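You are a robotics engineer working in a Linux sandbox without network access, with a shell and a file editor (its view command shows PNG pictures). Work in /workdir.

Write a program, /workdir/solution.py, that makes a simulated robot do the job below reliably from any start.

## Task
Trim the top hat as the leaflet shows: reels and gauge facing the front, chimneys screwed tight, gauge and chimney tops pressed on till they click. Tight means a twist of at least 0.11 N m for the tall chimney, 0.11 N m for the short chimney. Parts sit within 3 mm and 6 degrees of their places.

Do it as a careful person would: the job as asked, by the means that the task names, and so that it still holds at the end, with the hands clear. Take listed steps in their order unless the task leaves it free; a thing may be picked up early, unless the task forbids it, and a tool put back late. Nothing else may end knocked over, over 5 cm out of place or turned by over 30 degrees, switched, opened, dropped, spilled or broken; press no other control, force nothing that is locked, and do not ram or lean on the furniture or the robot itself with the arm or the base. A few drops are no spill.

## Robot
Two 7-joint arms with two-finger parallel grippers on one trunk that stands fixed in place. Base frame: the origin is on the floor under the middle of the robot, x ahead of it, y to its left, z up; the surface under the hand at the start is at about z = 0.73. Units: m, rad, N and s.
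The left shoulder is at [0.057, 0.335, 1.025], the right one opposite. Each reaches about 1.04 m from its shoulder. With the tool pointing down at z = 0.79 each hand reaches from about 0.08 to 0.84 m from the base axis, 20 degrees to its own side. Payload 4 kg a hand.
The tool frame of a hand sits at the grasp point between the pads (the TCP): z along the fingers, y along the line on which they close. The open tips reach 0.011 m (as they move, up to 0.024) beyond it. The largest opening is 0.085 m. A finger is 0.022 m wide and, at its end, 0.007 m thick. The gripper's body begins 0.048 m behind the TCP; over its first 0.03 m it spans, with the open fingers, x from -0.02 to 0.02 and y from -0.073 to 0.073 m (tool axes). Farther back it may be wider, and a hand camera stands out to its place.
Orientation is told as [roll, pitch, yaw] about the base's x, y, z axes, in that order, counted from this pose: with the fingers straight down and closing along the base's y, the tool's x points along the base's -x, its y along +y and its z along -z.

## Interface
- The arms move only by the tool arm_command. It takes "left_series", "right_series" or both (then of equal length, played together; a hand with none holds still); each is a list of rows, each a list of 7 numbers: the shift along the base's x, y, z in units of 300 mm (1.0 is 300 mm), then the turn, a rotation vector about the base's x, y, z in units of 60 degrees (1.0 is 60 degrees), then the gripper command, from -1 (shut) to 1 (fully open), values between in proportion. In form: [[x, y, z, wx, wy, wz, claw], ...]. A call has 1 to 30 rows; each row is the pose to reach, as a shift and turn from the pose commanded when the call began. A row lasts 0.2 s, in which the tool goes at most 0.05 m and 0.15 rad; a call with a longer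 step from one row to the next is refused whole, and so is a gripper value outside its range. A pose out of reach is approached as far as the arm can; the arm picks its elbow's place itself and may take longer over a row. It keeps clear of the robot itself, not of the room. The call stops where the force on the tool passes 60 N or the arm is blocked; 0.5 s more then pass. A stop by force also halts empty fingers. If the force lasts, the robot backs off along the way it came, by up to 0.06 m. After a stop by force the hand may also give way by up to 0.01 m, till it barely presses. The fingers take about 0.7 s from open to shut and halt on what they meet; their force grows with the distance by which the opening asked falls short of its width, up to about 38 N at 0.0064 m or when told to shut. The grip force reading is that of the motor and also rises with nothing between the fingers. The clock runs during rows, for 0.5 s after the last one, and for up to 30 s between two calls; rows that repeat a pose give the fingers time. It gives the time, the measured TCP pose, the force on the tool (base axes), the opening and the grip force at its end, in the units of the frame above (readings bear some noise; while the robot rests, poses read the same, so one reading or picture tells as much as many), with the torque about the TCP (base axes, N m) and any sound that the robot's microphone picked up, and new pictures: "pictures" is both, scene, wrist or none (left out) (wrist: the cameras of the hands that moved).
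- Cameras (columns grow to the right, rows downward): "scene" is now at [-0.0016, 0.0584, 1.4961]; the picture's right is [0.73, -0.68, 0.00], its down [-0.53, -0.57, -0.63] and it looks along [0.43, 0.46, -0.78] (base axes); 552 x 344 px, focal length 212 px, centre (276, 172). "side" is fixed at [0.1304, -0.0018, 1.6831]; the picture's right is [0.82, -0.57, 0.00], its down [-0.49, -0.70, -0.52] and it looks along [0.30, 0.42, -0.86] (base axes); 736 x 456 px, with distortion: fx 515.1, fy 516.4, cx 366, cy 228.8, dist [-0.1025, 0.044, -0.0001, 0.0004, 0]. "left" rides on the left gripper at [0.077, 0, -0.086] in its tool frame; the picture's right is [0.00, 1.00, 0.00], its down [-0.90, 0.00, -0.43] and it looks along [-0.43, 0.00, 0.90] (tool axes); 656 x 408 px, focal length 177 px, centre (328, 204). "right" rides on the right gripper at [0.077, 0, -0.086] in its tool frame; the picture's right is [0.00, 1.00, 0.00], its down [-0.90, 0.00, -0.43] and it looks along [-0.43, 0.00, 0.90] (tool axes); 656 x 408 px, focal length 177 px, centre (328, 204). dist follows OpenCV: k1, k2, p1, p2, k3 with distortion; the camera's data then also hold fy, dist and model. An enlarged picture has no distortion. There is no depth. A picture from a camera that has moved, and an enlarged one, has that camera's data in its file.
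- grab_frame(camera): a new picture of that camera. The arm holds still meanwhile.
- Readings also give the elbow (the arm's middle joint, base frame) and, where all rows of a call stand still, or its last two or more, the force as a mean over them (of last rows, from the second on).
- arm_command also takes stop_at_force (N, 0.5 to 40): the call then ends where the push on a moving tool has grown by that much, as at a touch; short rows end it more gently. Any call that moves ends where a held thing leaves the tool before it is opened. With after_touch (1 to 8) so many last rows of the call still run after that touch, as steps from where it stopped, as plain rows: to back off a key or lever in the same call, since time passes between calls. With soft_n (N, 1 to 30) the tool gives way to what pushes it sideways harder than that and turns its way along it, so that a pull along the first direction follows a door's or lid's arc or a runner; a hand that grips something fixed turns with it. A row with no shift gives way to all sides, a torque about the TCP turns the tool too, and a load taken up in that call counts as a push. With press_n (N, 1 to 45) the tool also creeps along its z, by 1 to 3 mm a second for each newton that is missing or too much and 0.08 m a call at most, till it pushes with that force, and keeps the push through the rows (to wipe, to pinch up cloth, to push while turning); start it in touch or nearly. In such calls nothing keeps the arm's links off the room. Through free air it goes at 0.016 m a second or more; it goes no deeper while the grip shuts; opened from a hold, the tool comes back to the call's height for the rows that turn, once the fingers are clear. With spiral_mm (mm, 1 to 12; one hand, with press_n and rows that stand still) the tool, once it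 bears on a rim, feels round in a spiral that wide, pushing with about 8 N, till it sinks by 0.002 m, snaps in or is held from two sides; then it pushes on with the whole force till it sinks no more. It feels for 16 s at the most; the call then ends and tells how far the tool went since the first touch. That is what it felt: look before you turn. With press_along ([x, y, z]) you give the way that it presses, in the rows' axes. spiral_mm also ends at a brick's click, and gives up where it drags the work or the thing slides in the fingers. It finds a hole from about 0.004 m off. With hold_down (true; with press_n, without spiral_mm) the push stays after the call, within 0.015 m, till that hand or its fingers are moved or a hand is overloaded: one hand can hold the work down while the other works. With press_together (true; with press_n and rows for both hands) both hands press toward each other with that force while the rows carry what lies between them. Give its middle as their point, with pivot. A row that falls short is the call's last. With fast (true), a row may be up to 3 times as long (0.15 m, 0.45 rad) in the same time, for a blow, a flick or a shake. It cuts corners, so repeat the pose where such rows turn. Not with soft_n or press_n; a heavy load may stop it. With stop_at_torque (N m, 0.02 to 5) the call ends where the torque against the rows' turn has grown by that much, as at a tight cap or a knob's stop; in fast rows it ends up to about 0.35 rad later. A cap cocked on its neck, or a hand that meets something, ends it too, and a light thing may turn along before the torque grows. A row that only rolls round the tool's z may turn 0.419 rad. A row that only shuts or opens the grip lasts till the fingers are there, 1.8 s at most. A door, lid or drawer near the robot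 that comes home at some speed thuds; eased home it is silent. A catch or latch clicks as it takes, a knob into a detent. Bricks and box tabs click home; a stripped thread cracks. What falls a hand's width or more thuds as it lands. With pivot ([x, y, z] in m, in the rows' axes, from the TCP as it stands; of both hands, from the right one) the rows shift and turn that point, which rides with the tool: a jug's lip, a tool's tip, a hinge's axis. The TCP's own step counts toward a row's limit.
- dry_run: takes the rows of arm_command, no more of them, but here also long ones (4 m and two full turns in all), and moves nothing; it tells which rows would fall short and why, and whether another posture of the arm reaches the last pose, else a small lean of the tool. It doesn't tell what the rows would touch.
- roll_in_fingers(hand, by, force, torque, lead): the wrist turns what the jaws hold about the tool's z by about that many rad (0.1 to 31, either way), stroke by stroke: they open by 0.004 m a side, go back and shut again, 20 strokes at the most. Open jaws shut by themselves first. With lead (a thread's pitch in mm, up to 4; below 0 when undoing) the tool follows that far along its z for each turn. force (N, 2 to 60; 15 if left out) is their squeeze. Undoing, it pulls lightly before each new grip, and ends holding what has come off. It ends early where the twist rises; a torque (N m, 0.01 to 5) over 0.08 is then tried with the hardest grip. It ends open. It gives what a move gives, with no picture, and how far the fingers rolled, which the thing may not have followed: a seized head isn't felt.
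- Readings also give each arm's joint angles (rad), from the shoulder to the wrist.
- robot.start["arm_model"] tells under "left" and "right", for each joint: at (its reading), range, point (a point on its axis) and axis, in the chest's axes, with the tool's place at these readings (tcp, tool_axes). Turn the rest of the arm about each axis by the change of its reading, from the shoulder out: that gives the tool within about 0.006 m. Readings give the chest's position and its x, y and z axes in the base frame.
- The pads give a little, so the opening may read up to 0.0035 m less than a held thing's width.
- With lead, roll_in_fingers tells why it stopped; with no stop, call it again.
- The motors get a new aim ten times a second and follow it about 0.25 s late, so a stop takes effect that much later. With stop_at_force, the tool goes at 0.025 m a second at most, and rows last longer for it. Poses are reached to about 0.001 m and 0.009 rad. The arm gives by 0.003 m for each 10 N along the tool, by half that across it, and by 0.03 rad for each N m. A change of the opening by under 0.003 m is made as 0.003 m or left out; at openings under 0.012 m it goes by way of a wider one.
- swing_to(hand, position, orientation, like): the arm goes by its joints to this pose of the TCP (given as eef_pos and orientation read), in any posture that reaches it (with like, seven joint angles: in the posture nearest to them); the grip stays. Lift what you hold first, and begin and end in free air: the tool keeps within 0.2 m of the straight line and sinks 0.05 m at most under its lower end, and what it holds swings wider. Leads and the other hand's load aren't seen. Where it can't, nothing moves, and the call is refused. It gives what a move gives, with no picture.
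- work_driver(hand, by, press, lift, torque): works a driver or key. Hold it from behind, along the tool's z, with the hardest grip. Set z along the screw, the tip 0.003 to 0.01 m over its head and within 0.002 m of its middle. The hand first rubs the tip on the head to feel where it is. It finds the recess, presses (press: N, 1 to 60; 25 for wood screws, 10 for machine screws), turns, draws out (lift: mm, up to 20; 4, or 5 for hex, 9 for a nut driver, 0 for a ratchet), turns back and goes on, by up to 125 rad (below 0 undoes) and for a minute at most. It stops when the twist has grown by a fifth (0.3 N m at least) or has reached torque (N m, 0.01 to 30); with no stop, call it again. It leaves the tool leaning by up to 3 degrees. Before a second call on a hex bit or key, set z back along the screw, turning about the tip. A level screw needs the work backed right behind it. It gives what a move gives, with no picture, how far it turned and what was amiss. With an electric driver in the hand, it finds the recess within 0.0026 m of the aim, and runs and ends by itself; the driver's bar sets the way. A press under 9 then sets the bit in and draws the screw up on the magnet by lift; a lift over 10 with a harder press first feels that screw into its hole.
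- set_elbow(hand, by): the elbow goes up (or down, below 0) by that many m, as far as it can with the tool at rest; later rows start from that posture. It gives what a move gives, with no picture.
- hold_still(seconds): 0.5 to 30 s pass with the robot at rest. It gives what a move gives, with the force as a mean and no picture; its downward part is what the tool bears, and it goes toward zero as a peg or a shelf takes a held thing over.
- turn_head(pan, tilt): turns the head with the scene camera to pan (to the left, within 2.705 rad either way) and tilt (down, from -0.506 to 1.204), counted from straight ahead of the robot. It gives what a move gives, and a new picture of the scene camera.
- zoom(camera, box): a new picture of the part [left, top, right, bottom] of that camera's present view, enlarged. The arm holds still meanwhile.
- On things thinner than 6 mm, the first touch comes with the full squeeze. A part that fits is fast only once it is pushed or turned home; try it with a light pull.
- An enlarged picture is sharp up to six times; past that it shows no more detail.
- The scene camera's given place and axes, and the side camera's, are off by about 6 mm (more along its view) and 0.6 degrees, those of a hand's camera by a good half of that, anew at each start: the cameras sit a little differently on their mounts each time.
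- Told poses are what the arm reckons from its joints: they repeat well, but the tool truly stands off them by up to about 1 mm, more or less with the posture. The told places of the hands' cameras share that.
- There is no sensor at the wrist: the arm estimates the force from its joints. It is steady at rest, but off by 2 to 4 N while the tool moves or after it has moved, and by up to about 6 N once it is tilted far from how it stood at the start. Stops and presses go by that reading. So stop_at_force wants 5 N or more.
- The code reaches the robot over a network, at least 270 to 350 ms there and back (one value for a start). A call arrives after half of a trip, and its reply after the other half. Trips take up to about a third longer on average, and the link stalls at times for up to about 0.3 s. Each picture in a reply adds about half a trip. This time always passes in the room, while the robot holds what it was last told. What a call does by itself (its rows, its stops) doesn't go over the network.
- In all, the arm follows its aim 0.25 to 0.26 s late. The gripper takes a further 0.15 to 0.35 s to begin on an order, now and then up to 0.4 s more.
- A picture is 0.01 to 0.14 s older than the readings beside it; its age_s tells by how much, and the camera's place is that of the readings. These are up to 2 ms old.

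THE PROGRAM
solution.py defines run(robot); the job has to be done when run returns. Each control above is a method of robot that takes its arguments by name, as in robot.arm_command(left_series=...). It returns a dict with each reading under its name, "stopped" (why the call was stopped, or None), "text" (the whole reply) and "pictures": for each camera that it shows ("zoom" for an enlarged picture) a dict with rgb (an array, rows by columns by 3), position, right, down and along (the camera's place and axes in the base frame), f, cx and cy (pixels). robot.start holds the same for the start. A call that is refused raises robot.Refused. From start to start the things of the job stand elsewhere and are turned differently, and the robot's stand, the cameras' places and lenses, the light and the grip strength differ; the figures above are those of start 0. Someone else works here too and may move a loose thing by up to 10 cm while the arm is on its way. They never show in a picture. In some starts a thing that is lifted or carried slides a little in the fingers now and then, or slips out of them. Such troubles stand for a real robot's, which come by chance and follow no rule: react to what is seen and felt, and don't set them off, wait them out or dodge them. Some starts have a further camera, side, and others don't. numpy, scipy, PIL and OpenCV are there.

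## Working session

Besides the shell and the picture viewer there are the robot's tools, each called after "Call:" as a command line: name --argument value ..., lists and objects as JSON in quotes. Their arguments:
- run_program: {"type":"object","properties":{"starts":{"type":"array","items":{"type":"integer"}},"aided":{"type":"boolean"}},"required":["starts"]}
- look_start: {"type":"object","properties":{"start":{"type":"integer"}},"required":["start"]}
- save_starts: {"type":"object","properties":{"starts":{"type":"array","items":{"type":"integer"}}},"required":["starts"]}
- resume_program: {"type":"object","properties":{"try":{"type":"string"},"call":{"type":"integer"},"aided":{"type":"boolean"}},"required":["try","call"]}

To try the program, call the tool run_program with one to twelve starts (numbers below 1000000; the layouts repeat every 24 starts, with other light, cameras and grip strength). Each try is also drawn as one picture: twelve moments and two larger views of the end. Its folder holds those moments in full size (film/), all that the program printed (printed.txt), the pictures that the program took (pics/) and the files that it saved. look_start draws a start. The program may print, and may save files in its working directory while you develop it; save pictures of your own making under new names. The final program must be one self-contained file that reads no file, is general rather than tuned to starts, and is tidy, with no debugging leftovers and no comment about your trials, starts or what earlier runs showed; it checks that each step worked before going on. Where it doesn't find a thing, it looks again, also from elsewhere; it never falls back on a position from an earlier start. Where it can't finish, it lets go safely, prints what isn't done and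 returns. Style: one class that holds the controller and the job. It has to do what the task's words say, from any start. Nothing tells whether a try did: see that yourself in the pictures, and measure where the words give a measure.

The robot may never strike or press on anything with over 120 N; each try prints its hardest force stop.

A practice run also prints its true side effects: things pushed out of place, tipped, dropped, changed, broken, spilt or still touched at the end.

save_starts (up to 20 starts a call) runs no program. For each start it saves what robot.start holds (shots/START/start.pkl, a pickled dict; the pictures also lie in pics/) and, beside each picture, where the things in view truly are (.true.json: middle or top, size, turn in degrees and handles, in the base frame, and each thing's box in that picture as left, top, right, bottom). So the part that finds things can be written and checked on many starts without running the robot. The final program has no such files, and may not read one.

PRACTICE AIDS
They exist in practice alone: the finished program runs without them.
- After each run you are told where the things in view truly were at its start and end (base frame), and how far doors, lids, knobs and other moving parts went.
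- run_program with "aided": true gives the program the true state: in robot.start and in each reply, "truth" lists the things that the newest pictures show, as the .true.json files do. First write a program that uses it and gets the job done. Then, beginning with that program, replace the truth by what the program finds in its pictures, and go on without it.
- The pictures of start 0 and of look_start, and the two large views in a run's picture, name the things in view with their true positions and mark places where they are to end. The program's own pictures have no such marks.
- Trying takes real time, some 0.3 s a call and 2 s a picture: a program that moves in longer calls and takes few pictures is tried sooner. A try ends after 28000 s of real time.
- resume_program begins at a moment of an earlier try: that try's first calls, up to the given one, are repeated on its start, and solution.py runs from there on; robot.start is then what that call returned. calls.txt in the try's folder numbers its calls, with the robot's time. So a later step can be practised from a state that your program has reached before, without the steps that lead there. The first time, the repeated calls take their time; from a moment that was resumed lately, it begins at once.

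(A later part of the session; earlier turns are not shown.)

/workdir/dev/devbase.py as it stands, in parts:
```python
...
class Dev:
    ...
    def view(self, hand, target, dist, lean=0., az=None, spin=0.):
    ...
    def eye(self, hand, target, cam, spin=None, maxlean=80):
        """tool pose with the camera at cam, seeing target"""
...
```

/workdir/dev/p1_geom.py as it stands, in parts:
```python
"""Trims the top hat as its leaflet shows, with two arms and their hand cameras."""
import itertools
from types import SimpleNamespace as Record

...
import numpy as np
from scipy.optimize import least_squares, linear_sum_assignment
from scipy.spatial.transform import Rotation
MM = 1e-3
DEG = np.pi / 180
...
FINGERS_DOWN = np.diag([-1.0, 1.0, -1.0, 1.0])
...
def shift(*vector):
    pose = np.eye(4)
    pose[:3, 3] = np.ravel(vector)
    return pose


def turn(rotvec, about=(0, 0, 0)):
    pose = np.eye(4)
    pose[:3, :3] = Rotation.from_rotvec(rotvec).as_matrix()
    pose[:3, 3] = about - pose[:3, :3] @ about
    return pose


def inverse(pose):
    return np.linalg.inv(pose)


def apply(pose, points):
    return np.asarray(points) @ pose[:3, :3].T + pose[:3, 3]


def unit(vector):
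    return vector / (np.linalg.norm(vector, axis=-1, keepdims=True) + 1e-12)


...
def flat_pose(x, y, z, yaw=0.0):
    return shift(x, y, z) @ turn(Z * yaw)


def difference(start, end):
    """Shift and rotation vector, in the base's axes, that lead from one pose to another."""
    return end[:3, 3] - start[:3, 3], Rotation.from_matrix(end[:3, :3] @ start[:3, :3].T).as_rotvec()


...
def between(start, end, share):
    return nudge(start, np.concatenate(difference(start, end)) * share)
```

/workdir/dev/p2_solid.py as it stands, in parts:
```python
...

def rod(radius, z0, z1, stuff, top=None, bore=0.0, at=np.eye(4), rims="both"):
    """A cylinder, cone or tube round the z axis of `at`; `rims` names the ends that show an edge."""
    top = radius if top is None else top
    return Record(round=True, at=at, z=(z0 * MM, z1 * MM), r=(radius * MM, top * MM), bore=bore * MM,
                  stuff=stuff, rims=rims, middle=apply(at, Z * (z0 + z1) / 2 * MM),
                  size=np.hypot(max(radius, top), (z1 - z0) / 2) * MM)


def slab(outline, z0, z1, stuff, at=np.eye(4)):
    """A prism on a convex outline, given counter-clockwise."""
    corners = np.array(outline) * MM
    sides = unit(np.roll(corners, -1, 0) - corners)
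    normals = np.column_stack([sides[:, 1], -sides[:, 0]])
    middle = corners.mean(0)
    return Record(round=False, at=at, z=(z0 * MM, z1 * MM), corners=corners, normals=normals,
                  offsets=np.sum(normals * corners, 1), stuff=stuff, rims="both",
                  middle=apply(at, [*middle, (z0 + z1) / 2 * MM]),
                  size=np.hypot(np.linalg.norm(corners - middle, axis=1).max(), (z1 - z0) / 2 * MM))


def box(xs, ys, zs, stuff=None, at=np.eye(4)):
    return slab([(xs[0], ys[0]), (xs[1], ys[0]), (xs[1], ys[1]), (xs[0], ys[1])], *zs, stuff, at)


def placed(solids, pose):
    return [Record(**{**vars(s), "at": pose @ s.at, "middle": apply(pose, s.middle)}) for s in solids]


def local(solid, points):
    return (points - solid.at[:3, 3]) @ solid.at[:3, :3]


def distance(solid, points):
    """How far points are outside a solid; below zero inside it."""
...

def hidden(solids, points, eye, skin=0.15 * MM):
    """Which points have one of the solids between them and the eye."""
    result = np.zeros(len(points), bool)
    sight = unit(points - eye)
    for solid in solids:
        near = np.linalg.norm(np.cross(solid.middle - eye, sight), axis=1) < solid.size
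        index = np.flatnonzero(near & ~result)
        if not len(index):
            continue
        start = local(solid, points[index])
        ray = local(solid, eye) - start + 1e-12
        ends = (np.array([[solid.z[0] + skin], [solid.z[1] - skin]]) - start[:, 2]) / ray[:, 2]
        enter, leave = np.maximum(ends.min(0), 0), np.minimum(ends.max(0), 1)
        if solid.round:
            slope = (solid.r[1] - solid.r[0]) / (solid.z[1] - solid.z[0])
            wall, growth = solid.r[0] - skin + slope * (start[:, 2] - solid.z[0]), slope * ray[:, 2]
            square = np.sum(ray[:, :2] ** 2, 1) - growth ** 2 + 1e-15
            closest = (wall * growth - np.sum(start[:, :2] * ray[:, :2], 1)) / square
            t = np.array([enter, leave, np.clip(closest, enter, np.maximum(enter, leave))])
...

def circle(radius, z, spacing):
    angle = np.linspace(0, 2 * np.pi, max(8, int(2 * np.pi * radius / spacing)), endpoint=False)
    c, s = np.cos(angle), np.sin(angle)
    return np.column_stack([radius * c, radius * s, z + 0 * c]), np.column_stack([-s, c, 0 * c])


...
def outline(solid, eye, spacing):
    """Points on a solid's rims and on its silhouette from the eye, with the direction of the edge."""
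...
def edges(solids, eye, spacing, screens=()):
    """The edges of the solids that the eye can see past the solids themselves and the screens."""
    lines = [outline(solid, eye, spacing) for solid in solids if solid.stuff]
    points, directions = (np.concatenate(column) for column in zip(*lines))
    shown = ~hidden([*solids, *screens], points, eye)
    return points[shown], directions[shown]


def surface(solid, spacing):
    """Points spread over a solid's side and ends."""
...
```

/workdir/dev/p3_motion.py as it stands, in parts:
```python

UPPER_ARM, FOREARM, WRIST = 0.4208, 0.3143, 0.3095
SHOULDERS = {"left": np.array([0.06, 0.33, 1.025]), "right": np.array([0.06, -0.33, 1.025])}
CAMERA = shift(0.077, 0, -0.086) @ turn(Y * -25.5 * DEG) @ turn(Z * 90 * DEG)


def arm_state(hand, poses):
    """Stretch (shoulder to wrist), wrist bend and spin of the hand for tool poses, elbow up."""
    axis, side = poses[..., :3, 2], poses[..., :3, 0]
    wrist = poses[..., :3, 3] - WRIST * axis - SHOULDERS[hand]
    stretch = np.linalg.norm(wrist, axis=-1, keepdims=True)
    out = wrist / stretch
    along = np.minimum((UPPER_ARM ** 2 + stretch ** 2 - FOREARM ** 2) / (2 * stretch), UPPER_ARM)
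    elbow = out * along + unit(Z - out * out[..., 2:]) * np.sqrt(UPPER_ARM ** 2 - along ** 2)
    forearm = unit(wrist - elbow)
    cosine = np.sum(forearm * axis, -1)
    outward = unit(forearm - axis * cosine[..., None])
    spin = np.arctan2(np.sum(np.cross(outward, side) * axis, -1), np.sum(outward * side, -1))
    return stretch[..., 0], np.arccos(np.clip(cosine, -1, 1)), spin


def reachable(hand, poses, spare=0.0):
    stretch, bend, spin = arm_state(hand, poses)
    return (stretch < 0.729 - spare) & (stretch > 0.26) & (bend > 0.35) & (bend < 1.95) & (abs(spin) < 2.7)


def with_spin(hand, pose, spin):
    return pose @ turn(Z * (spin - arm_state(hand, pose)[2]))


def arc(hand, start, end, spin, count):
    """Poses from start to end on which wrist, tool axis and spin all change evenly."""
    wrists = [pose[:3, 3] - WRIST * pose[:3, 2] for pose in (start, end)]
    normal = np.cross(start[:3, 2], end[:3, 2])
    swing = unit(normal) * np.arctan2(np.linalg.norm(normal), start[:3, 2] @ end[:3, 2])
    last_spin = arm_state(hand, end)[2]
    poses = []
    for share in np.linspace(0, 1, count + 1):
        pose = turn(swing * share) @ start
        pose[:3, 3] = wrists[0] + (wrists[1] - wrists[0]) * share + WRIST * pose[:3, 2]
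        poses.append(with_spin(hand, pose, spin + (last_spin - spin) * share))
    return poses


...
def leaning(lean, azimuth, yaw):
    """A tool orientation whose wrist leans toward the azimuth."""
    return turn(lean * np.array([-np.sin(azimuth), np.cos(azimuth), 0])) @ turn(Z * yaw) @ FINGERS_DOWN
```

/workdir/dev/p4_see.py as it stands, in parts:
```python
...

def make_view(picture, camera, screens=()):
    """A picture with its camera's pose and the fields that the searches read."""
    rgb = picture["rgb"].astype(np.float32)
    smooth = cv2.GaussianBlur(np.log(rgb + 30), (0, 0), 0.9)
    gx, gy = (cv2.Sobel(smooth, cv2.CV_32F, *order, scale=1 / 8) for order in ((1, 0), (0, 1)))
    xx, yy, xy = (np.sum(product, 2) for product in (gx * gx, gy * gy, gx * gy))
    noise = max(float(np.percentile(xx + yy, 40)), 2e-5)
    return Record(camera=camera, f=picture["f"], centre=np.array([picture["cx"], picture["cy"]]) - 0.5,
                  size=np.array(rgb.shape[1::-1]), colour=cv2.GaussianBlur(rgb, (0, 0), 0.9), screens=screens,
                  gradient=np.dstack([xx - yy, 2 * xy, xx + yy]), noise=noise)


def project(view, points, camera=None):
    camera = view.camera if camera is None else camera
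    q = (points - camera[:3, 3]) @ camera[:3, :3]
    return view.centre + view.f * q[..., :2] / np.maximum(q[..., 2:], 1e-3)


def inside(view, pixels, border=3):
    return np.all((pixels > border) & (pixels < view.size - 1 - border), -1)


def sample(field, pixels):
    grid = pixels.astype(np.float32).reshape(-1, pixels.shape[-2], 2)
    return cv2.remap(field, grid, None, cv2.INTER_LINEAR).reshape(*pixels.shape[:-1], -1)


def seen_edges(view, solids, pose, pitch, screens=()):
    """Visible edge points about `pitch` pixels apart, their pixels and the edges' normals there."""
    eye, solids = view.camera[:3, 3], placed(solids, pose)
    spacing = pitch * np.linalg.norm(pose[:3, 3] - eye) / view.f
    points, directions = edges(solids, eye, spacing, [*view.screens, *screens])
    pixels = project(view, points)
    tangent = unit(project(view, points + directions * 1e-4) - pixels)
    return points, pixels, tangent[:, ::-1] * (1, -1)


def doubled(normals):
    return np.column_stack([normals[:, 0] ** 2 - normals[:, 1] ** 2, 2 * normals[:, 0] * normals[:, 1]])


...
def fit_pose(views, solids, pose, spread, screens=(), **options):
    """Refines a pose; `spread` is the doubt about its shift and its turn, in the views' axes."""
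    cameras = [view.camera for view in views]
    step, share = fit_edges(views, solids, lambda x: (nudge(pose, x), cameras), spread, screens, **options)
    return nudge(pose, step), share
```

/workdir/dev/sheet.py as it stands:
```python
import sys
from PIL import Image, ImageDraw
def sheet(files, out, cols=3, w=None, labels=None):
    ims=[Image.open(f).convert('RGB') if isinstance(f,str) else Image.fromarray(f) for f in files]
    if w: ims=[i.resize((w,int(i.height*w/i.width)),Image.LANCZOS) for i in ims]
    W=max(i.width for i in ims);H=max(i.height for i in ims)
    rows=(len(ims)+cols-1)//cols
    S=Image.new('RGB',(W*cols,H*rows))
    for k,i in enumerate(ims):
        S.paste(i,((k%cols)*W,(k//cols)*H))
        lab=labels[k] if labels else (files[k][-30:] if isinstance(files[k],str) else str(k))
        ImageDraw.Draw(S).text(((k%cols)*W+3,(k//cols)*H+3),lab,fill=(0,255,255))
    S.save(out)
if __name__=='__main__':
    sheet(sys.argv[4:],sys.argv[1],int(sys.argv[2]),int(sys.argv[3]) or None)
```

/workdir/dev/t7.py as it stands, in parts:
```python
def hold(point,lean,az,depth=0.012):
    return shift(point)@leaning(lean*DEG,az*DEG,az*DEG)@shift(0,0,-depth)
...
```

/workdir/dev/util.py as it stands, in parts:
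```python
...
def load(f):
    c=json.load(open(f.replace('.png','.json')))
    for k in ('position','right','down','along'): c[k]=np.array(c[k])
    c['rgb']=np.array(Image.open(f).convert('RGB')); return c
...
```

View /workdir/dev/a.png

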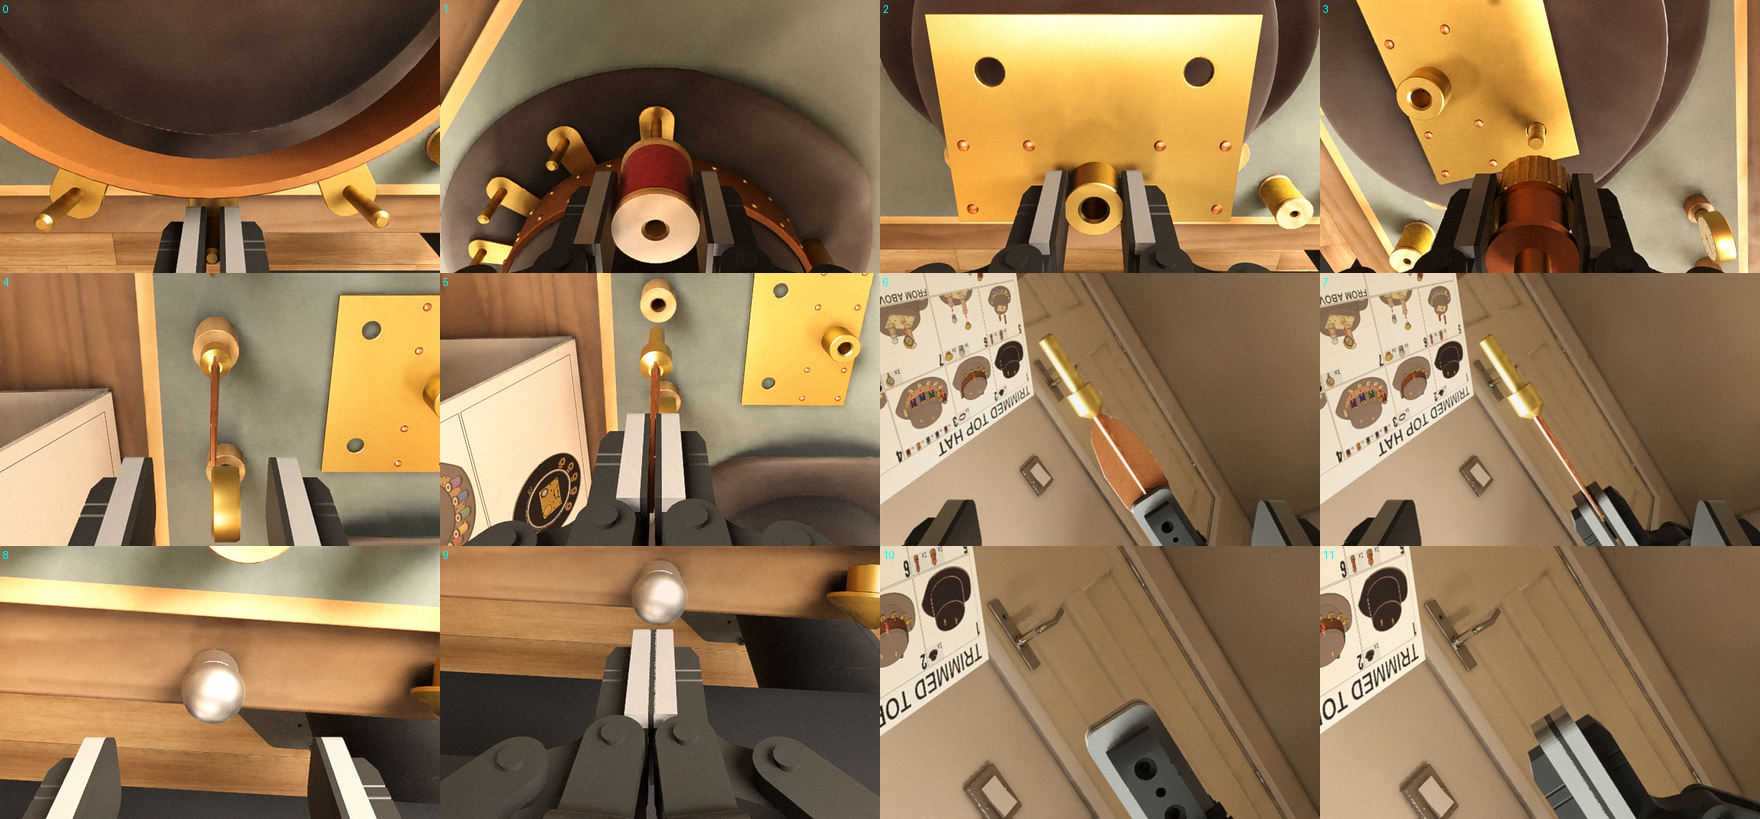

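```bash
cd /workdir; mkdir -p src; cp dev/p1_geom.py src/s1_geom.py; cp dev/p2_solid.py src/s2_solid.py; cp dev/p3_motion.py src/s4_motion.py; cp dev/p4_see.py src/s5_see.py
python - <<'E'
import re
p='/workdir/src/s1_geom.py'; s=open(p).read()
s=s.replace("import itertools\n","import functools\nimport itertools\n")
s=s.replace("from scipy.optimize import least_squares, linear_sum_assignment","from scipy.optimize import linear_sum_assignment")
s=s.rstrip('\n')+'''


def line(start, end):
    """Poses from start to end, at most 15 mm and 0.1 rad apart."""
    move, spin = difference(start, end)
    count = int(max(np.linalg.norm(move) / 0.015, np.linalg.norm(spin) / 0.1)) + 2
    return [between(start, end, share) for share in np.linspace(0, 1, count)]


def raised(pose, height):
    return shift(0, 0, height) @ pose


def backed(pose, length):
    """A tool pose drawn back along its fingers."""
    return pose @ shift(0, 0, -length)


'''
open(p,'w').write(s)
p='/workdir/src/s2_solid.py'; s=open(p).read()
s=s.replace('''def rod(radius''','''def at(x, y, z=0.0, yaw=0.0):
    return flat_pose(x * MM, y * MM, z * MM, yaw * DEG)


def polar(radius, angle, z=0.0):
    return at(0, 0, z, angle) @ at(radius, 0)


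def rod(radius''',1)
s=s.replace('bore=0.0, at=np.eye(4), rims="both"):','bore=0.0, frame=np.eye(4), rims="both"):').replace("z axis of `at`","z axis of `frame`")
s=s.replace('Record(round=True, at=at,','Record(round=True, frame=frame,').replace('middle=apply(at,','middle=apply(frame,')
s=s.replace('''def slab(outline, z0, z1, stuff, at=np.eye(4)):
    """A prism on a convex outline, given counter-clockwise."""
    corners = np.array(outline) * MM
''','''def sphere(radius, z, stuff):
    """A ball: it takes up the room of a cylinder and is seen as a disc that faces the eye."""
    return rod(radius, z - radius, z + radius, stuff, rims="ball")


def slab(points, z0, z1, stuff, frame=np.eye(4)):
    """A prism on the convex hull of the points."""
    corners = cv2.convexHull(np.float32(points))[:, 0].astype(float) * MM
''').replace('Record(round=False, at=at,','Record(round=False, frame=frame,')
s=s.replace('stuff=None, at=np.eye(4)):\n    return slab([(xs[0], ys[0]), (xs[1], ys[0]), (xs[1], ys[1]), (xs[0], ys[1])], *zs, stuff, at)','stuff=None, frame=np.eye(4)):\n    return slab(list(itertools.product(xs, ys)), *zs, stuff, frame)')
s=s.replace('"at": pose @ s.at','"frame": pose @ s.frame').replace('solid.at','solid.frame')
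s=s.replace('''def hidden(solids''','''def clearance(points, solids, limit=20 * MM):
    """The least distance from the points to the solids, or the limit if that is less."""
    low, high = points.min(0) - limit, points.max(0) + limit
    for solid in solids:
        if np.all((solid.middle + solid.size > low) & (solid.middle - solid.size < high)):
            near = points[np.sum((points - solid.middle) ** 2, 1) < (solid.size + max(limit, 0)) ** 2]
            if len(near):
                limit = min(limit, distance(solid, near).min())
    return limit


def facing(solid, eye):
    """The solid as the eye sees it."""
    if solid.rims != "ball":
        return solid
    way = unit(eye - solid.middle)
    frame = shift(solid.middle) @ turn(unit(np.cross(Z, way)) * np.arccos(way[2]))
    return rod(solid.r[0] / MM, 0, 1, solid.stuff, frame=frame, rims="foot")


def hidden(solids''',1)
s=s.replace('''        start = local(solid, points[index])
''','''        solid = facing(solid, eye)
        start = local(solid, points[index])
''')
s=s.replace("lines = [outline(solid, eye, spacing) for solid in solids if solid.stuff]","lines = [outline(facing(solid, eye), eye, spacing) for solid in solids if solid.stuff]")
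s=s.rstrip('\n')+'''


def skin(solids, spacing):
    return np.concatenate([surface(solid, spacing) for solid in solids])


'''
s=s.replace("def hidden(solids, points, eye, skin=0.15 * MM):","def hidden(solids, points, eye, margin=0.15 * MM):")
a=s.index("def hidden("); b=s.index("def circle(")
s=s[:a]+s[a:b].replace("skin","margin")+s[b:]
open(p,'w').write(s)
E
cat > src/s3_kit.py <<'E'
# ---------------------------------------------------------------- the kit (mm and degrees)

TABLE, BOARD_TOP = 0.730, 0.739
UPRIGHT = turn(X * 90 * DEG)
PEGS = [polar(114, angle) for angle in (-142, -116, -90, -64, -38)]
TUBES = [polar(102, angle) for angle in (38, 142)]
STUDS = [at(34, 15.7), at(-34, 15.7)]
BOSS = at(0, -22)
PAD_SPOTS = [(0, 4, 0.0), (0, 8, 0.05), (0, 12, 0.15), (0, 16, 0.4), (0, 19, 0.8), (6, 20, 1.5), (-6, 20, 1.5)]


def handle(frame, width, pitches, azimuths=(0,), cost=0.0, spots=PAD_SPOTS):
    """Ways to pinch a part across `width`: (tool pose in the part's frame, width, cost) for each."""
    return [(frame @ at(0, 0, 0, azimuth) @ turn(Y * pitch * DEG) @ at(0, 0, 0, flip) @ FINGERS_DOWN
             @ at(-across, 0, -deep), width * MM, cost + extra)
            for azimuth, pitch, flip, (across, deep, extra) in itertools.product(azimuths, pitches, (0, 180), spots)]


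def shape(solids, holds=(), fold=1, rests=((0, 0),), mark=(0, 0, 0), holder=None):
    """A kind of thing.

    fold: how many turns about its axis look alike; rests: (tilt, roll) of the ways it lies on a table;
    mark: its most striking spot; holder: the stand in which it is kept upright.
    """
    points = skin(solids, 6 * MM) if holds else np.zeros((1, 3))
    twins = np.array([at(0, 0, 0, 360 * k / fold) for k in range(fold)])
    lying = [turn(Y * tipped * DEG) @ turn(Z * roll * DEG) @ at(*-np.array(mark)) for tipped, roll in rests]
    return Record(solids=solids, points=points, fold=fold, twins=twins, holder=holder, mark=np.array(mark) * MM,
                  rests=[raised(rest, -apply(rest, points)[:, 2].min()) for rest in lying],
                  grasps=np.array([twins @ hold[0] for hold in holds]),
                  widths=np.array([hold[1] for hold in holds]), costs=np.array([hold[2] for hold in holds]))


def chimney(height):
    flange = height - 12.5
    solids = [rod(13.75, 0, 16, "brass"), rod(10.75, 16, flange, "copper", rims="none"),
              rod(13, flange, flange + 3, "copper"), rod(4.8, flange + 3, height, "copper")]
    holds = handle(at(0, 0, 11), 27.5, ANY_PITCH) + handle(at(0, 0, flange), 26, ANY_PITCH, cost=1.0)
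    return shape(solids, holds, 24, [(0, 0), (90.8, 0)], (0, 0, height * 0.4))


ANY_PITCH, STEEP, ANY_SIDE = range(0, 136, 15), (0, 10, 20, 30, 40, 50), range(0, 360, 15)
TAB = [(-21, -9.5), (-21, 9.5)] + [9.5 * polar(1, angle)[:2, 0] for angle in range(-90, 91, 30)]
BLADE = [(side * half, z) for side in (-1, 1)
         for half, z in ((2, 43), (9, 53), (13, 72), (12.5, 90), (8.5, 108), (0, 122))]

BOARD = shape([box((-430, 430), (-165, 165), (-9, 0), "wood"), box((-900, 900), (-200, 700), (-60, -9)),
               box((-215, 215), (0, 150), (-20, 285), frame=at(0, 185, -9) @ turn(X * -14 * DEG))])
HAT = shape([rod(140, 0, 4, None), rod(89.5, 4, 90, "felt", top=85, rims="top"), rod(82, 90, 91.5, None),
             *(rod(4, 91.5, 109.2, "brass", frame=stud, rims="none") for stud in STUDS),
             *(rod(4, 109.2, 110, "brass", top=3.2, frame=stud, rims="top") for stud in STUDS)])
BAND = shape([rod(93, 0, 34, "leather", bore=90), *(rod(2.7, 2.5, 28, "brass", frame=peg) for peg in PEGS),
              *(slab(TAB, 0, 2.5, "brass", peg) for peg in PEGS),
              *(rod(7.3, 0, 34, "brass", bore=5.4, frame=tube) for tube in TUBES)],
             [hold for k, peg in enumerate(PEGS) for hold in
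              handle(raised(peg, 19 * MM), 5.4, STEEP, (-30, -15, 0, 15, 30, 180), 0.1 * abs(k - 2), PAD_SPOTS[2:4])]
             + [hold for angle in range(-165, 180, 30) for hold in
                handle(polar(91.5, angle, 22) @ at(0, 0, 0, 90), 3, STEEP, (0, 180), 1.0, PAD_SPOTS[2:3])])
PLATE = shape([box((-52, 52), (-38, 38), (0, 4), "brass"), rod(10, 4, 19, "brass", bore=5.5, frame=BOSS),
               *(rod(5, 4, 4.1, "hole", frame=at(x, 20), rims="top") for x in (-34, 34))],
              handle(raised(BOSS, 14 * MM), 20, STEEP, ANY_SIDE, spots=PAD_SPOTS[3:]), mark=(0, -22, 12))
REEL = shape([rod(13.75, 0, 3.5, "wood", bore=4), rod(13, 3.5, 32.5, "thread", rims="none"),
              rod(13.75, 32.5, 36, "wood", bore=4)],
             handle(at(0, 0, 18), 27.5, ANY_PITCH), 24, [(0, 0), (90, 0)], (0, 0, 18))
SHORT, TALL = chimney(46), chimney(68)
CONE = shape([rod(9.75, 0, 11, "brass"), rod(17, 11, 13, "brass"), rod(17, 13, 24, "brass", top=2, rims="top")],
             handle(at(0, 0, 12), 34, range(0, 166, 15)), 24, [(0, 0), (57, 0), (144, 0)], (0, 0, 12))
BALL = shape([rod(9.75, 0, 10, "steel"), sphere(11, 15, "steel")],
             handle(at(0, 0, 15), 22, ANY_PITCH), 24, [(0, 0), (85, 0)], (0, 0, 13))
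DIAL = at(0, 0, 41) @ UPRIGHT
GAUGE = shape([rod(4, 0, 16, "brass"), rod(6.5, 16, 23, "brass"), rod(19, -7, 7, "brass", frame=DIAL),
               rod(16.5, 7, 7.1, "face", frame=DIAL, rims="top")],
              handle(at(0, 0, 41), 14, range(0, 61, 10), (0, 180)) + handle(at(0, 0, 41), 38, ANY_PITCH, (90, 270), 0.5),
              rests=[(90, 90), (90, -90)], mark=(0, 0, 38), holder="gauge holder")
FEATHER = shape([rod(3.8, 0, 28, "brass"), rod(7, 28, 39, "brass"), rod(7, 39, 43, "brass", top=2, rims="none"),
                 slab(BLADE, -1.2, 1.2, "copper", UPRIGHT)],
                handle(at(0, 0, 103), 2.4, range(0, 61, 10), spots=PAD_SPOTS[:4])
                + handle(at(0, 0, 33.5), 14, (45, 60, 75, 90), (90,), 2.0),
                2, [(90, 90)], (0, 0, 34), "feather holder")
HOLDERS = {"gauge holder": shape([rod(11, 0, 12, "wood", bore=4.5)], fold=24),
           "feather holder": shape([rod(11, 0, 22, "wood", bore=4.5)], fold=24)}


def seat(kind, carrier, pose, entry, joint=None):
    """A part's place on its carrier, how far it slides on (mm) and how it is made fast."""
    return Record(shape=kind, carrier=carrier, pose=pose, entry=entry * MM, joint=joint)


COLOURS = ("red", "yellow", "green", "blue", "purple")
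LEAFLET = {
    "band": seat(BAND, "hat", at(0, 0, 4), 88),
    **{colour + " reel": seat(REEL, "band", raised(peg, 2.5 * MM), 25.5) for colour, peg in zip(COLOURS, PEGS)},
    "plate": seat(PLATE, "hat", at(0, -4.3, 91.5), 18.5),
    "short chimney": seat(SHORT, "hat", raised(STUDS[0], 95.5 * MM), 14.5, "screw"),
    "tall chimney": seat(TALL, "hat", raised(STUDS[1], 95.5 * MM), 14.5, "screw"),
    "cone": seat(CONE, "tall chimney", at(0, 0, 58.5), 9.5, "click"),
    "ball": seat(BALL, "short chimney", at(0, 0, 36.5), 9.5, "click"),
    "gauge": seat(GAUGE, "plate", raised(BOSS, 4 * MM), 15, "click"),
    "right feather": seat(FEATHER, "band", TUBES[0] @ at(0, 0, 6, 90), 28),
    "left feather": seat(FEATHER, "band", TUBES[1] @ at(0, 0, 6, 90), 28),
}


E
python - <<'E'
p='/workdir/src/s4_motion.py'; s=open(p).read().lstrip('\n')
s='# ---------------------------------------------------------------- arm and hand\n\n'+s
s=s.replace('''def arm_state(''','''@functools.cache
def hand_solids(width):
    """The hand in its tool frame, at an opening in whole mm."""
    half, tip = width / 2, np.interp(width, (28, 50, 76, 85), (24, 21.4, 14.5, 11))
    out, back = (np.interp(width, (0, 27, 85), values) for values in ((63, 67, 71), (-62, -70, -88)))
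    sideways = turn(unit(X + Y + Z) * 120 * DEG)
    finger = [box((-11, 11), (half, half + 7), (tip - 37.5, tip)),
              box((-7.5, 7.5), (half + 7, half + 13), (tip - 38, tip - 6)),
              slab([(half + 2, tip - 38), (half + 28, tip - 38), (half + 31, tip - 48), (out, back + 5),
                    (out - 6, back - 10), (30, -95), (12, -70)], -14, 14, None, sideways),
              slab([(half + 8, tip - 45), (half + 20, tip - 45), (20, -85), (8, -75)], -19.5, 19.5, None, sideways)]
    return [*finger, *placed(finger, at(0, 0, 0, 180)), box((-20, 20), (-25, 25), (-80, -48)),
            box((-30, 30), (-42, 42), (-100, -80)), box((-56, -30), (-17, 17), (-117, -81)),
            rod(45, -380, -100, None), box((30, 97), (-21, 21), (-120, -80)), box((30, 85), (-45, 45), (-200, -145))]


@functools.cache
def hand_points(width, spacing):
    solids = hand_solids(width)
    return np.concatenate([skin(solids[0:2] + solids[4:6], spacing), skin(solids[2:4] + solids[6:9], 2 * spacing),
                           skin(solids[9:], 0.022)])


@functools.cache
def hand_corners(width):
    return np.concatenate([apply(s.frame, [(*corner, z) for corner in s.corners for z in s.z])
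                           for s in hand_solids(width) if not s.round])


def arm_state(''',1)
s=s.replace('''def reachable(hand, poses, spare=0.0):
    stretch, bend, spin = arm_state(hand, poses)
    return (stretch < 0.729 - spare) & (stretch > 0.26) & (bend > 0.35) & (bend < 1.95) & (abs(spin) < 2.7)
''','''def strain(hand, poses):
    """How awkward tool poses are for the arm; infinite where it can't take them."""
    stretch, bend, spin = arm_state(hand, poses)
    lean = np.arccos(np.clip(-poses[..., 2, 2], -1, 1))
    wrist = poses[..., :3, 3] - WRIST * poses[..., :3, 2]
    able = ((stretch < LONGEST) & (stretch > SHORTEST) & (bend > 0.35) & (bend < 1.95) & (abs(spin) < 2.65)
            & (lean < 63 * DEG) & (np.hypot(wrist[..., 0], wrist[..., 1]) > 0.2) & (wrist[..., 0] > 0.08))
    cost = ((lean / 45 / DEG) ** 2 + (np.maximum(stretch - 0.69, 0) / 0.04) ** 2
            + (np.maximum(0.32 - stretch, 0) / 0.06) ** 2 + (spin / 3) ** 4 + 2 * np.maximum(-poses[..., 2, 0], 0))
    return np.where(able, cost, np.inf)


def within_reach(hand, pose):
    """The pose, shifted level toward or away from the shoulder as far as the arm needs."""
    wrist = pose[:3, 3] - WRIST * pose[:3, 2] - SHOULDERS[hand]
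    level = wrist * (1, 1, 0)
    length = np.clip(np.linalg.norm(wrist), SHORTEST + MM, LONGEST - MM)
    return shift(unit(level) * np.sqrt(max(length ** 2 - wrist[2] ** 2, 0)) - level) @ pose
''')
s=s.replace("UPPER_ARM, FOREARM, WRIST = 0.4208, 0.3143, 0.3095\n","UPPER_ARM, FOREARM, WRIST = 0.4208, 0.3143, 0.3095\nSHORTEST, LONGEST = 0.26, 0.727\n")
s=s.replace('def arc(hand, start, end, spin, count):','def arc(hand, start, end, spin):')
s=s.replace('''    poses = []
    for share in np.linspace(0, 1, count + 1):''','''    extent = np.linalg.norm(wrists[1] - wrists[0]) + WRIST * np.linalg.norm(swing)
    poses = []
    for share in np.linspace(0, 1, int(max(extent / 0.02, abs(last_spin - spin) / 0.2)) + 2):''')
s=s.replace("poses.append(with_spin(hand, pose, spin + (last_spin - spin) * share))\n    return poses","poses.append(with_spin(hand, within_reach(hand, pose), spin + (last_spin - spin) * share))\n    return poses")
s=s.rstrip('\n')+'''


ATTITUDES = np.array([leaning(lean * DEG, azimuth * DEG, yaw * DEG) for lean in range(0, 61, 10)
                      for azimuth in (range(0, 360, 20) if lean else [0]) for yaw in range(0, 360, 20)])


'''
open(p,'w').write(s)
E
cat > dev/lib.py <<'E'
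import sys,glob,pickle,time,json
sys.path.insert(0,'/workdir/dev')
for _f in sorted(glob.glob('/workdir/src/s*.py')): exec(compile(open(_f).read(),_f,'exec'))
from sheet import sheet
from util import load
np.set_printoptions(suppress=True,precision=4,linewidth=160)
def draw(view, items, scale=1, gamma=0.8):
    im=(255*(np.clip(view.rgb,0,255)/255)**gamma).astype(np.uint8)
    im=cv2.resize(im,None,fx=scale,fy=scale,interpolation=cv2.INTER_CUBIC)
    for solids,pose in items:
        P,px,n=seen_edges(view,solids,pose,4)
        for q in px[inside(view,px,0)]:
            x,y=((q+0.5)*scale).astype(int); im[y:y+max(1,scale//2+1),x:x+max(1,scale//2+1)]=(0,255,0)
    return im
E
python - <<'E'
import time; t=time.time()
exec(open('/workdir/dev/lib.py').read())
print(time.time()-t, {k:v.shape.grasps.shape[:2] for k,v in LEAFLET.items()}, len(hand_points(38,0.004)), len(hand_points(38,0.008)), len(ATTITUDES))
print(turn(unit(X+Y+Z)*120*DEG), PLATE.solids[0].normals, PLATE.solids[0].offsets)
E
```

```text
1.1885740756988525 {'band': (1008, 1), 'red reel': (140, 24), 'yellow reel': (140, 24), 'green reel': (140, 24), 'blue reel': (140, 24), 'purple reel': (140, 24), 'plate': (1152, 1), 'short chimney': (280, 24), 'tall chimney': (280, 24), 'cone': (168, 24), 'ball': (140, 24), 'gauge': (476, 1), 'right feather': (112, 2), 'left feather': (112, 2)} 2030 892 1962
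[[ 0. -0.  1.  0.]
 [ 1.  0. -0.  0.]
 [-0.  1.  0.  0.]
 [ 0.  0.  0.  1.]] [[ 0.  1.]
 [-1. -0.]
 [ 0. -1.]
 [ 1. -0.]] [0.038 0.052 0.038 0.052]
```

```bash
cd /workdir; python - <<'E'
p='/workdir/src/s5_see.py'; s=open(p).read().lstrip('\n')
a=s.index('def make_view'); b=s.index('def project')
s=s[:a]+'''def camera_pose(picture):
    pose = shift(picture["position"])
    pose[:3, :3] = Rotation.from_matrix(np.column_stack([picture[k] for k in ("right", "down", "along")])).as_matrix()
    return pose


def make_view(picture, camera, screens=()):
    """A picture with its camera's pose, the solids in front of the scene and the fields that searches read."""
    rgb = picture["rgb"]
    smooth = cv2.GaussianBlur(np.log(rgb.astype(np.float32) + 30), (0, 0), 0.9)
    gx, gy = (cv2.Sobel(smooth, cv2.CV_32F, *order, scale=1 / 8) for order in ((1, 0), (0, 1)))
    xx, yy, xy = (np.sum(product, 2) for product in (gx * gx, gy * gy, gx * gy))
    noise = max(float(np.percentile(xx + yy, 40)), 2e-5)
    gradient = np.dstack([xx - yy, 2 * xy, xx + yy])
    return Record(rgb=rgb, camera=camera, f=picture["f"], centre=np.array([picture["cx"], picture["cy"]]) - 0.5,
                  size=np.array(rgb.shape[1::-1]), screens=screens, gradient=gradient, noise=noise, smaller={},
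                  grain=gradient[..., :2] / (gradient[..., 2:] + 12 * noise))


def reduced(view, point, pixel):
    """The view, made smaller till a pixel covers about that length at the point."""
    factor = round(2 * pixel * view.f / np.linalg.norm(point - view.camera[:3, 3])) / 2
    if factor <= 1:
        return view
    if factor not in view.smaller:
        cx, cy = (view.centre + 0.5) / factor
        rgb = cv2.resize(view.rgb, None, fx=1 / factor, fy=1 / factor, interpolation=cv2.INTER_AREA)
        view.smaller[factor] = make_view(dict(rgb=rgb, f=view.f / factor, cx=cx, cy=cy), None)
    return Record(**{**vars(view.smaller[factor]), "camera": view.camera, "screens": view.screens})


'''+s[b:]
s=s.replace('''    eye, solids = view.camera[:3, 3], placed(solids, pose)
    spacing = pitch * np.linalg.norm(pose[:3, 3] - eye) / view.f
''','''    eye, solids = view.camera[:3, 3], placed(solids, pose)
    spacing = pitch * np.linalg.norm(solids[-1].middle - eye) / view.f
''')
s=s.rstrip('\n')+'''


def grid(radius, step, axis=Z):
    """Offsets that fill a square across the axis."""
    marks = np.arange(-int(radius / step), int(radius / step) + 1) * step
    return np.stack(np.meshgrid(marks, marks), -1).reshape(-1, 2) @ np.eye(3)[axis == 0]


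def search(views, solids, poses, offsets, step, screens=()):
    """How well the pictures' grain runs along the solids' edges, for each pose shifted by each offset."""
    total, count = np.zeros((2, len(poses), len(offsets)))
    for view in views:
        view = reduced(view, apply(poses[0], solids[-1].middle), step / 1.7)
        moves = np.float32(offsets @ view.camera[:3, :3])[:, None]
        for k, pose in enumerate(poses):
            points, _, normals = seen_edges(view, solids, pose, 3, screens)
            if len(points):
                q = np.float32(apply(inverse(view.camera), points)) + moves
                pixels = q[..., :2] * (view.f / np.maximum(q[..., 2:], 1e-3)) + np.float32(view.centre)
                total[k] += sample(view.grain, pixels).reshape(len(offsets), -1) @ np.float32(doubled(normals)).ravel()
                count[k] += inside(view, pixels, 0).sum(1)
    return total / (count + 0.25 * count.max() + 10)


def turned(pose, point, swing, solids, step, axis=Z):
    """The pose turned about a point by up to `swing` either way, in turns that move the solids by a step."""
    arm = max(np.linalg.norm(np.cross(apply(pose, s.middle) - point, axis)) + 0.7 * s.size for s in solids)
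    count = int(swing * arm / (1.5 * step) + 0.5)
    return [turn(axis * swing * k / max(count, 1), point) @ pose for k in range(-count, count + 1)]


def track(views, solids, poses, radius, step, spread, screens=(), axis=Z):
    """Searches round the poses, then fits; returns the best pose and the share of edges that fit."""
    offsets = grid(radius, step, axis)
    scores = search(views, solids, poses, offsets, step, screens) - 0.03 * np.linalg.norm(offsets, axis=1) / radius
    which, where = np.unravel_index(np.argmax(scores), scores.shape)
    return fit_pose(views, solids, shift(offsets[where]) @ poses[which], spread, screens)


'''
open(p,'w').write(s)
E
cat > dev/h1.py <<'E'
exec(open('/workdir/dev/lib.py').read())
OUTLINE=[rod(140,0,5,'felt',rims='top'),rod(89.5,4,90,'felt',top=85,rims='top')]
for n in range(12):
    s=pickle.load(open(f'shots/{n}/start.pkl','rb')); T=json.load(open(f'shots/{n}/pics/000_side.true.json')); T=T if isinstance(T,list) else T['things']
    h=np.array([t for t in T if 'felt' in t['name']][0]['centre'][:2])
    out=[]
    for cams in (['scene'],['left','right'],['scene','left','right']):
        t0=time.time()
        V=[make_view(s['pictures'][c],camera_pose(s['pictures'][c])) for c in cams]
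        off=grid(0.05,0.008); C=[]
        for x,y in itertools.product(np.arange(0.25,1.1,0.1),np.arange(-0.7,0.9,0.1)):
            sc=search(V,OUTLINE,[flat_pose(x,y,BOARD_TOP)],off,0.008)[0]; i=sc.argmax(); C.append((sc[i],x+off[i,0],y+off[i,1]))
        C=np.array(sorted(C)[::-1]); d=np.linalg.norm(C[:,1:]-h,axis=1)
        out.append('%s best %.2f err %3.0f | true %.2f other %.2f'%(len(cams),C[0,0],d[0]*1e3,C[d<0.025,0].max() if (d<0.025).any() else 0,C[d>0.08,0].max()))
    print(n,h,'   '.join(out),'%.1fs'%(time.time()-t0))
E
OMP_NUM_THREADS=1 python dev/h1.py
```

```text
0 [0.45 0.5 ] 1 best 0.51 err   8 | true 0.51 other 0.22   2 best 0.51 err   8 | true 0.51 other 0.22   3 best 0.51 err   8 | true 0.51 other 0.19 0.9s
1 [0.431 0.545] 1 best 0.57 err  13 | true 0.57 other 0.22   2 best 0.46 err   6 | true 0.46 other 0.20   3 best 0.48 err   6 | true 0.48 other 0.17 0.8s
2 [0.742 0.106] 1 best 0.48 err  13 | true 0.48 other 0.18   2 best 0.36 err   2 | true 0.36 other 0.18   3 best 0.37 err   8 | true 0.37 other 0.18 0.8s
3 [ 0.731 -0.027] 1 best 0.33 err  12 | true 0.33 other 0.21   2 best 0.33 err   4 | true 0.33 other 0.20   3 best 0.31 err   6 | true 0.31 other 0.14 0.8s
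4 [0.788 0.091] 1 best 0.51 err  10 | true 0.51 other 0.19   2 best 0.35 err   9 | true 0.35 other 0.18   3 best 0.38 err   9 | true 0.38 other 0.12 0.9s
5 [0.75  0.055] 1 best 0.48 err   9 | true 0.48 other 0.20   2 best 0.41 err   3 | true 0.41 other 0.14   3 best 0.39 err   3 | true 0.39 other 0.13 0.9s
6 [0.45 0.5 ] 1 best 0.56 err   8 | true 0.56 other 0.20   2 best 0.44 err  11 | true 0.44 other 0.23   3 best 0.49 err   8 | true 0.49 other 0.15 0.8s
7 [0.4  0.55] 1 best 0.43 err   3 | true 0.43 other 0.21   2 best 0.53 err   3 | true 0.53 other 0.23   3 best 0.51 err   3 | true 0.51 other 0.16 0.9s
8 [0.742 0.035] 1 best 0.44 err   9 | true 0.44 other 0.30   2 best 0.40 err   3 | true 0.40 other 0.15   3 best 0.42 err   3 | true 0.42 other 0.21 0.9s
9 [0.437 0.493] 1 best 0.23 err   3 | true 0.23 other 0.21   2 best 0.43 err   5 | true 0.43 other 0.19   3 best 0.35 err   5 | true 0.35 other 0.15 0.9s
10 [0.757 0.004] 1 best 0.49 err  16 | true 0.49 other 0.23   2 best 0.33 err   4 | true 0.33 other 0.17   3 best 0.32 err   4 | true 0.32 other 0.14 0.9s
11 [0.39  0.605] 1 best 0.31 err  12 | true 0.31 other 0.20   2 best 0.50 err   3 | true 0.50 other 0.19   3 best 0.40 err   3 | true 0.40 other 0.15 0.9s
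```

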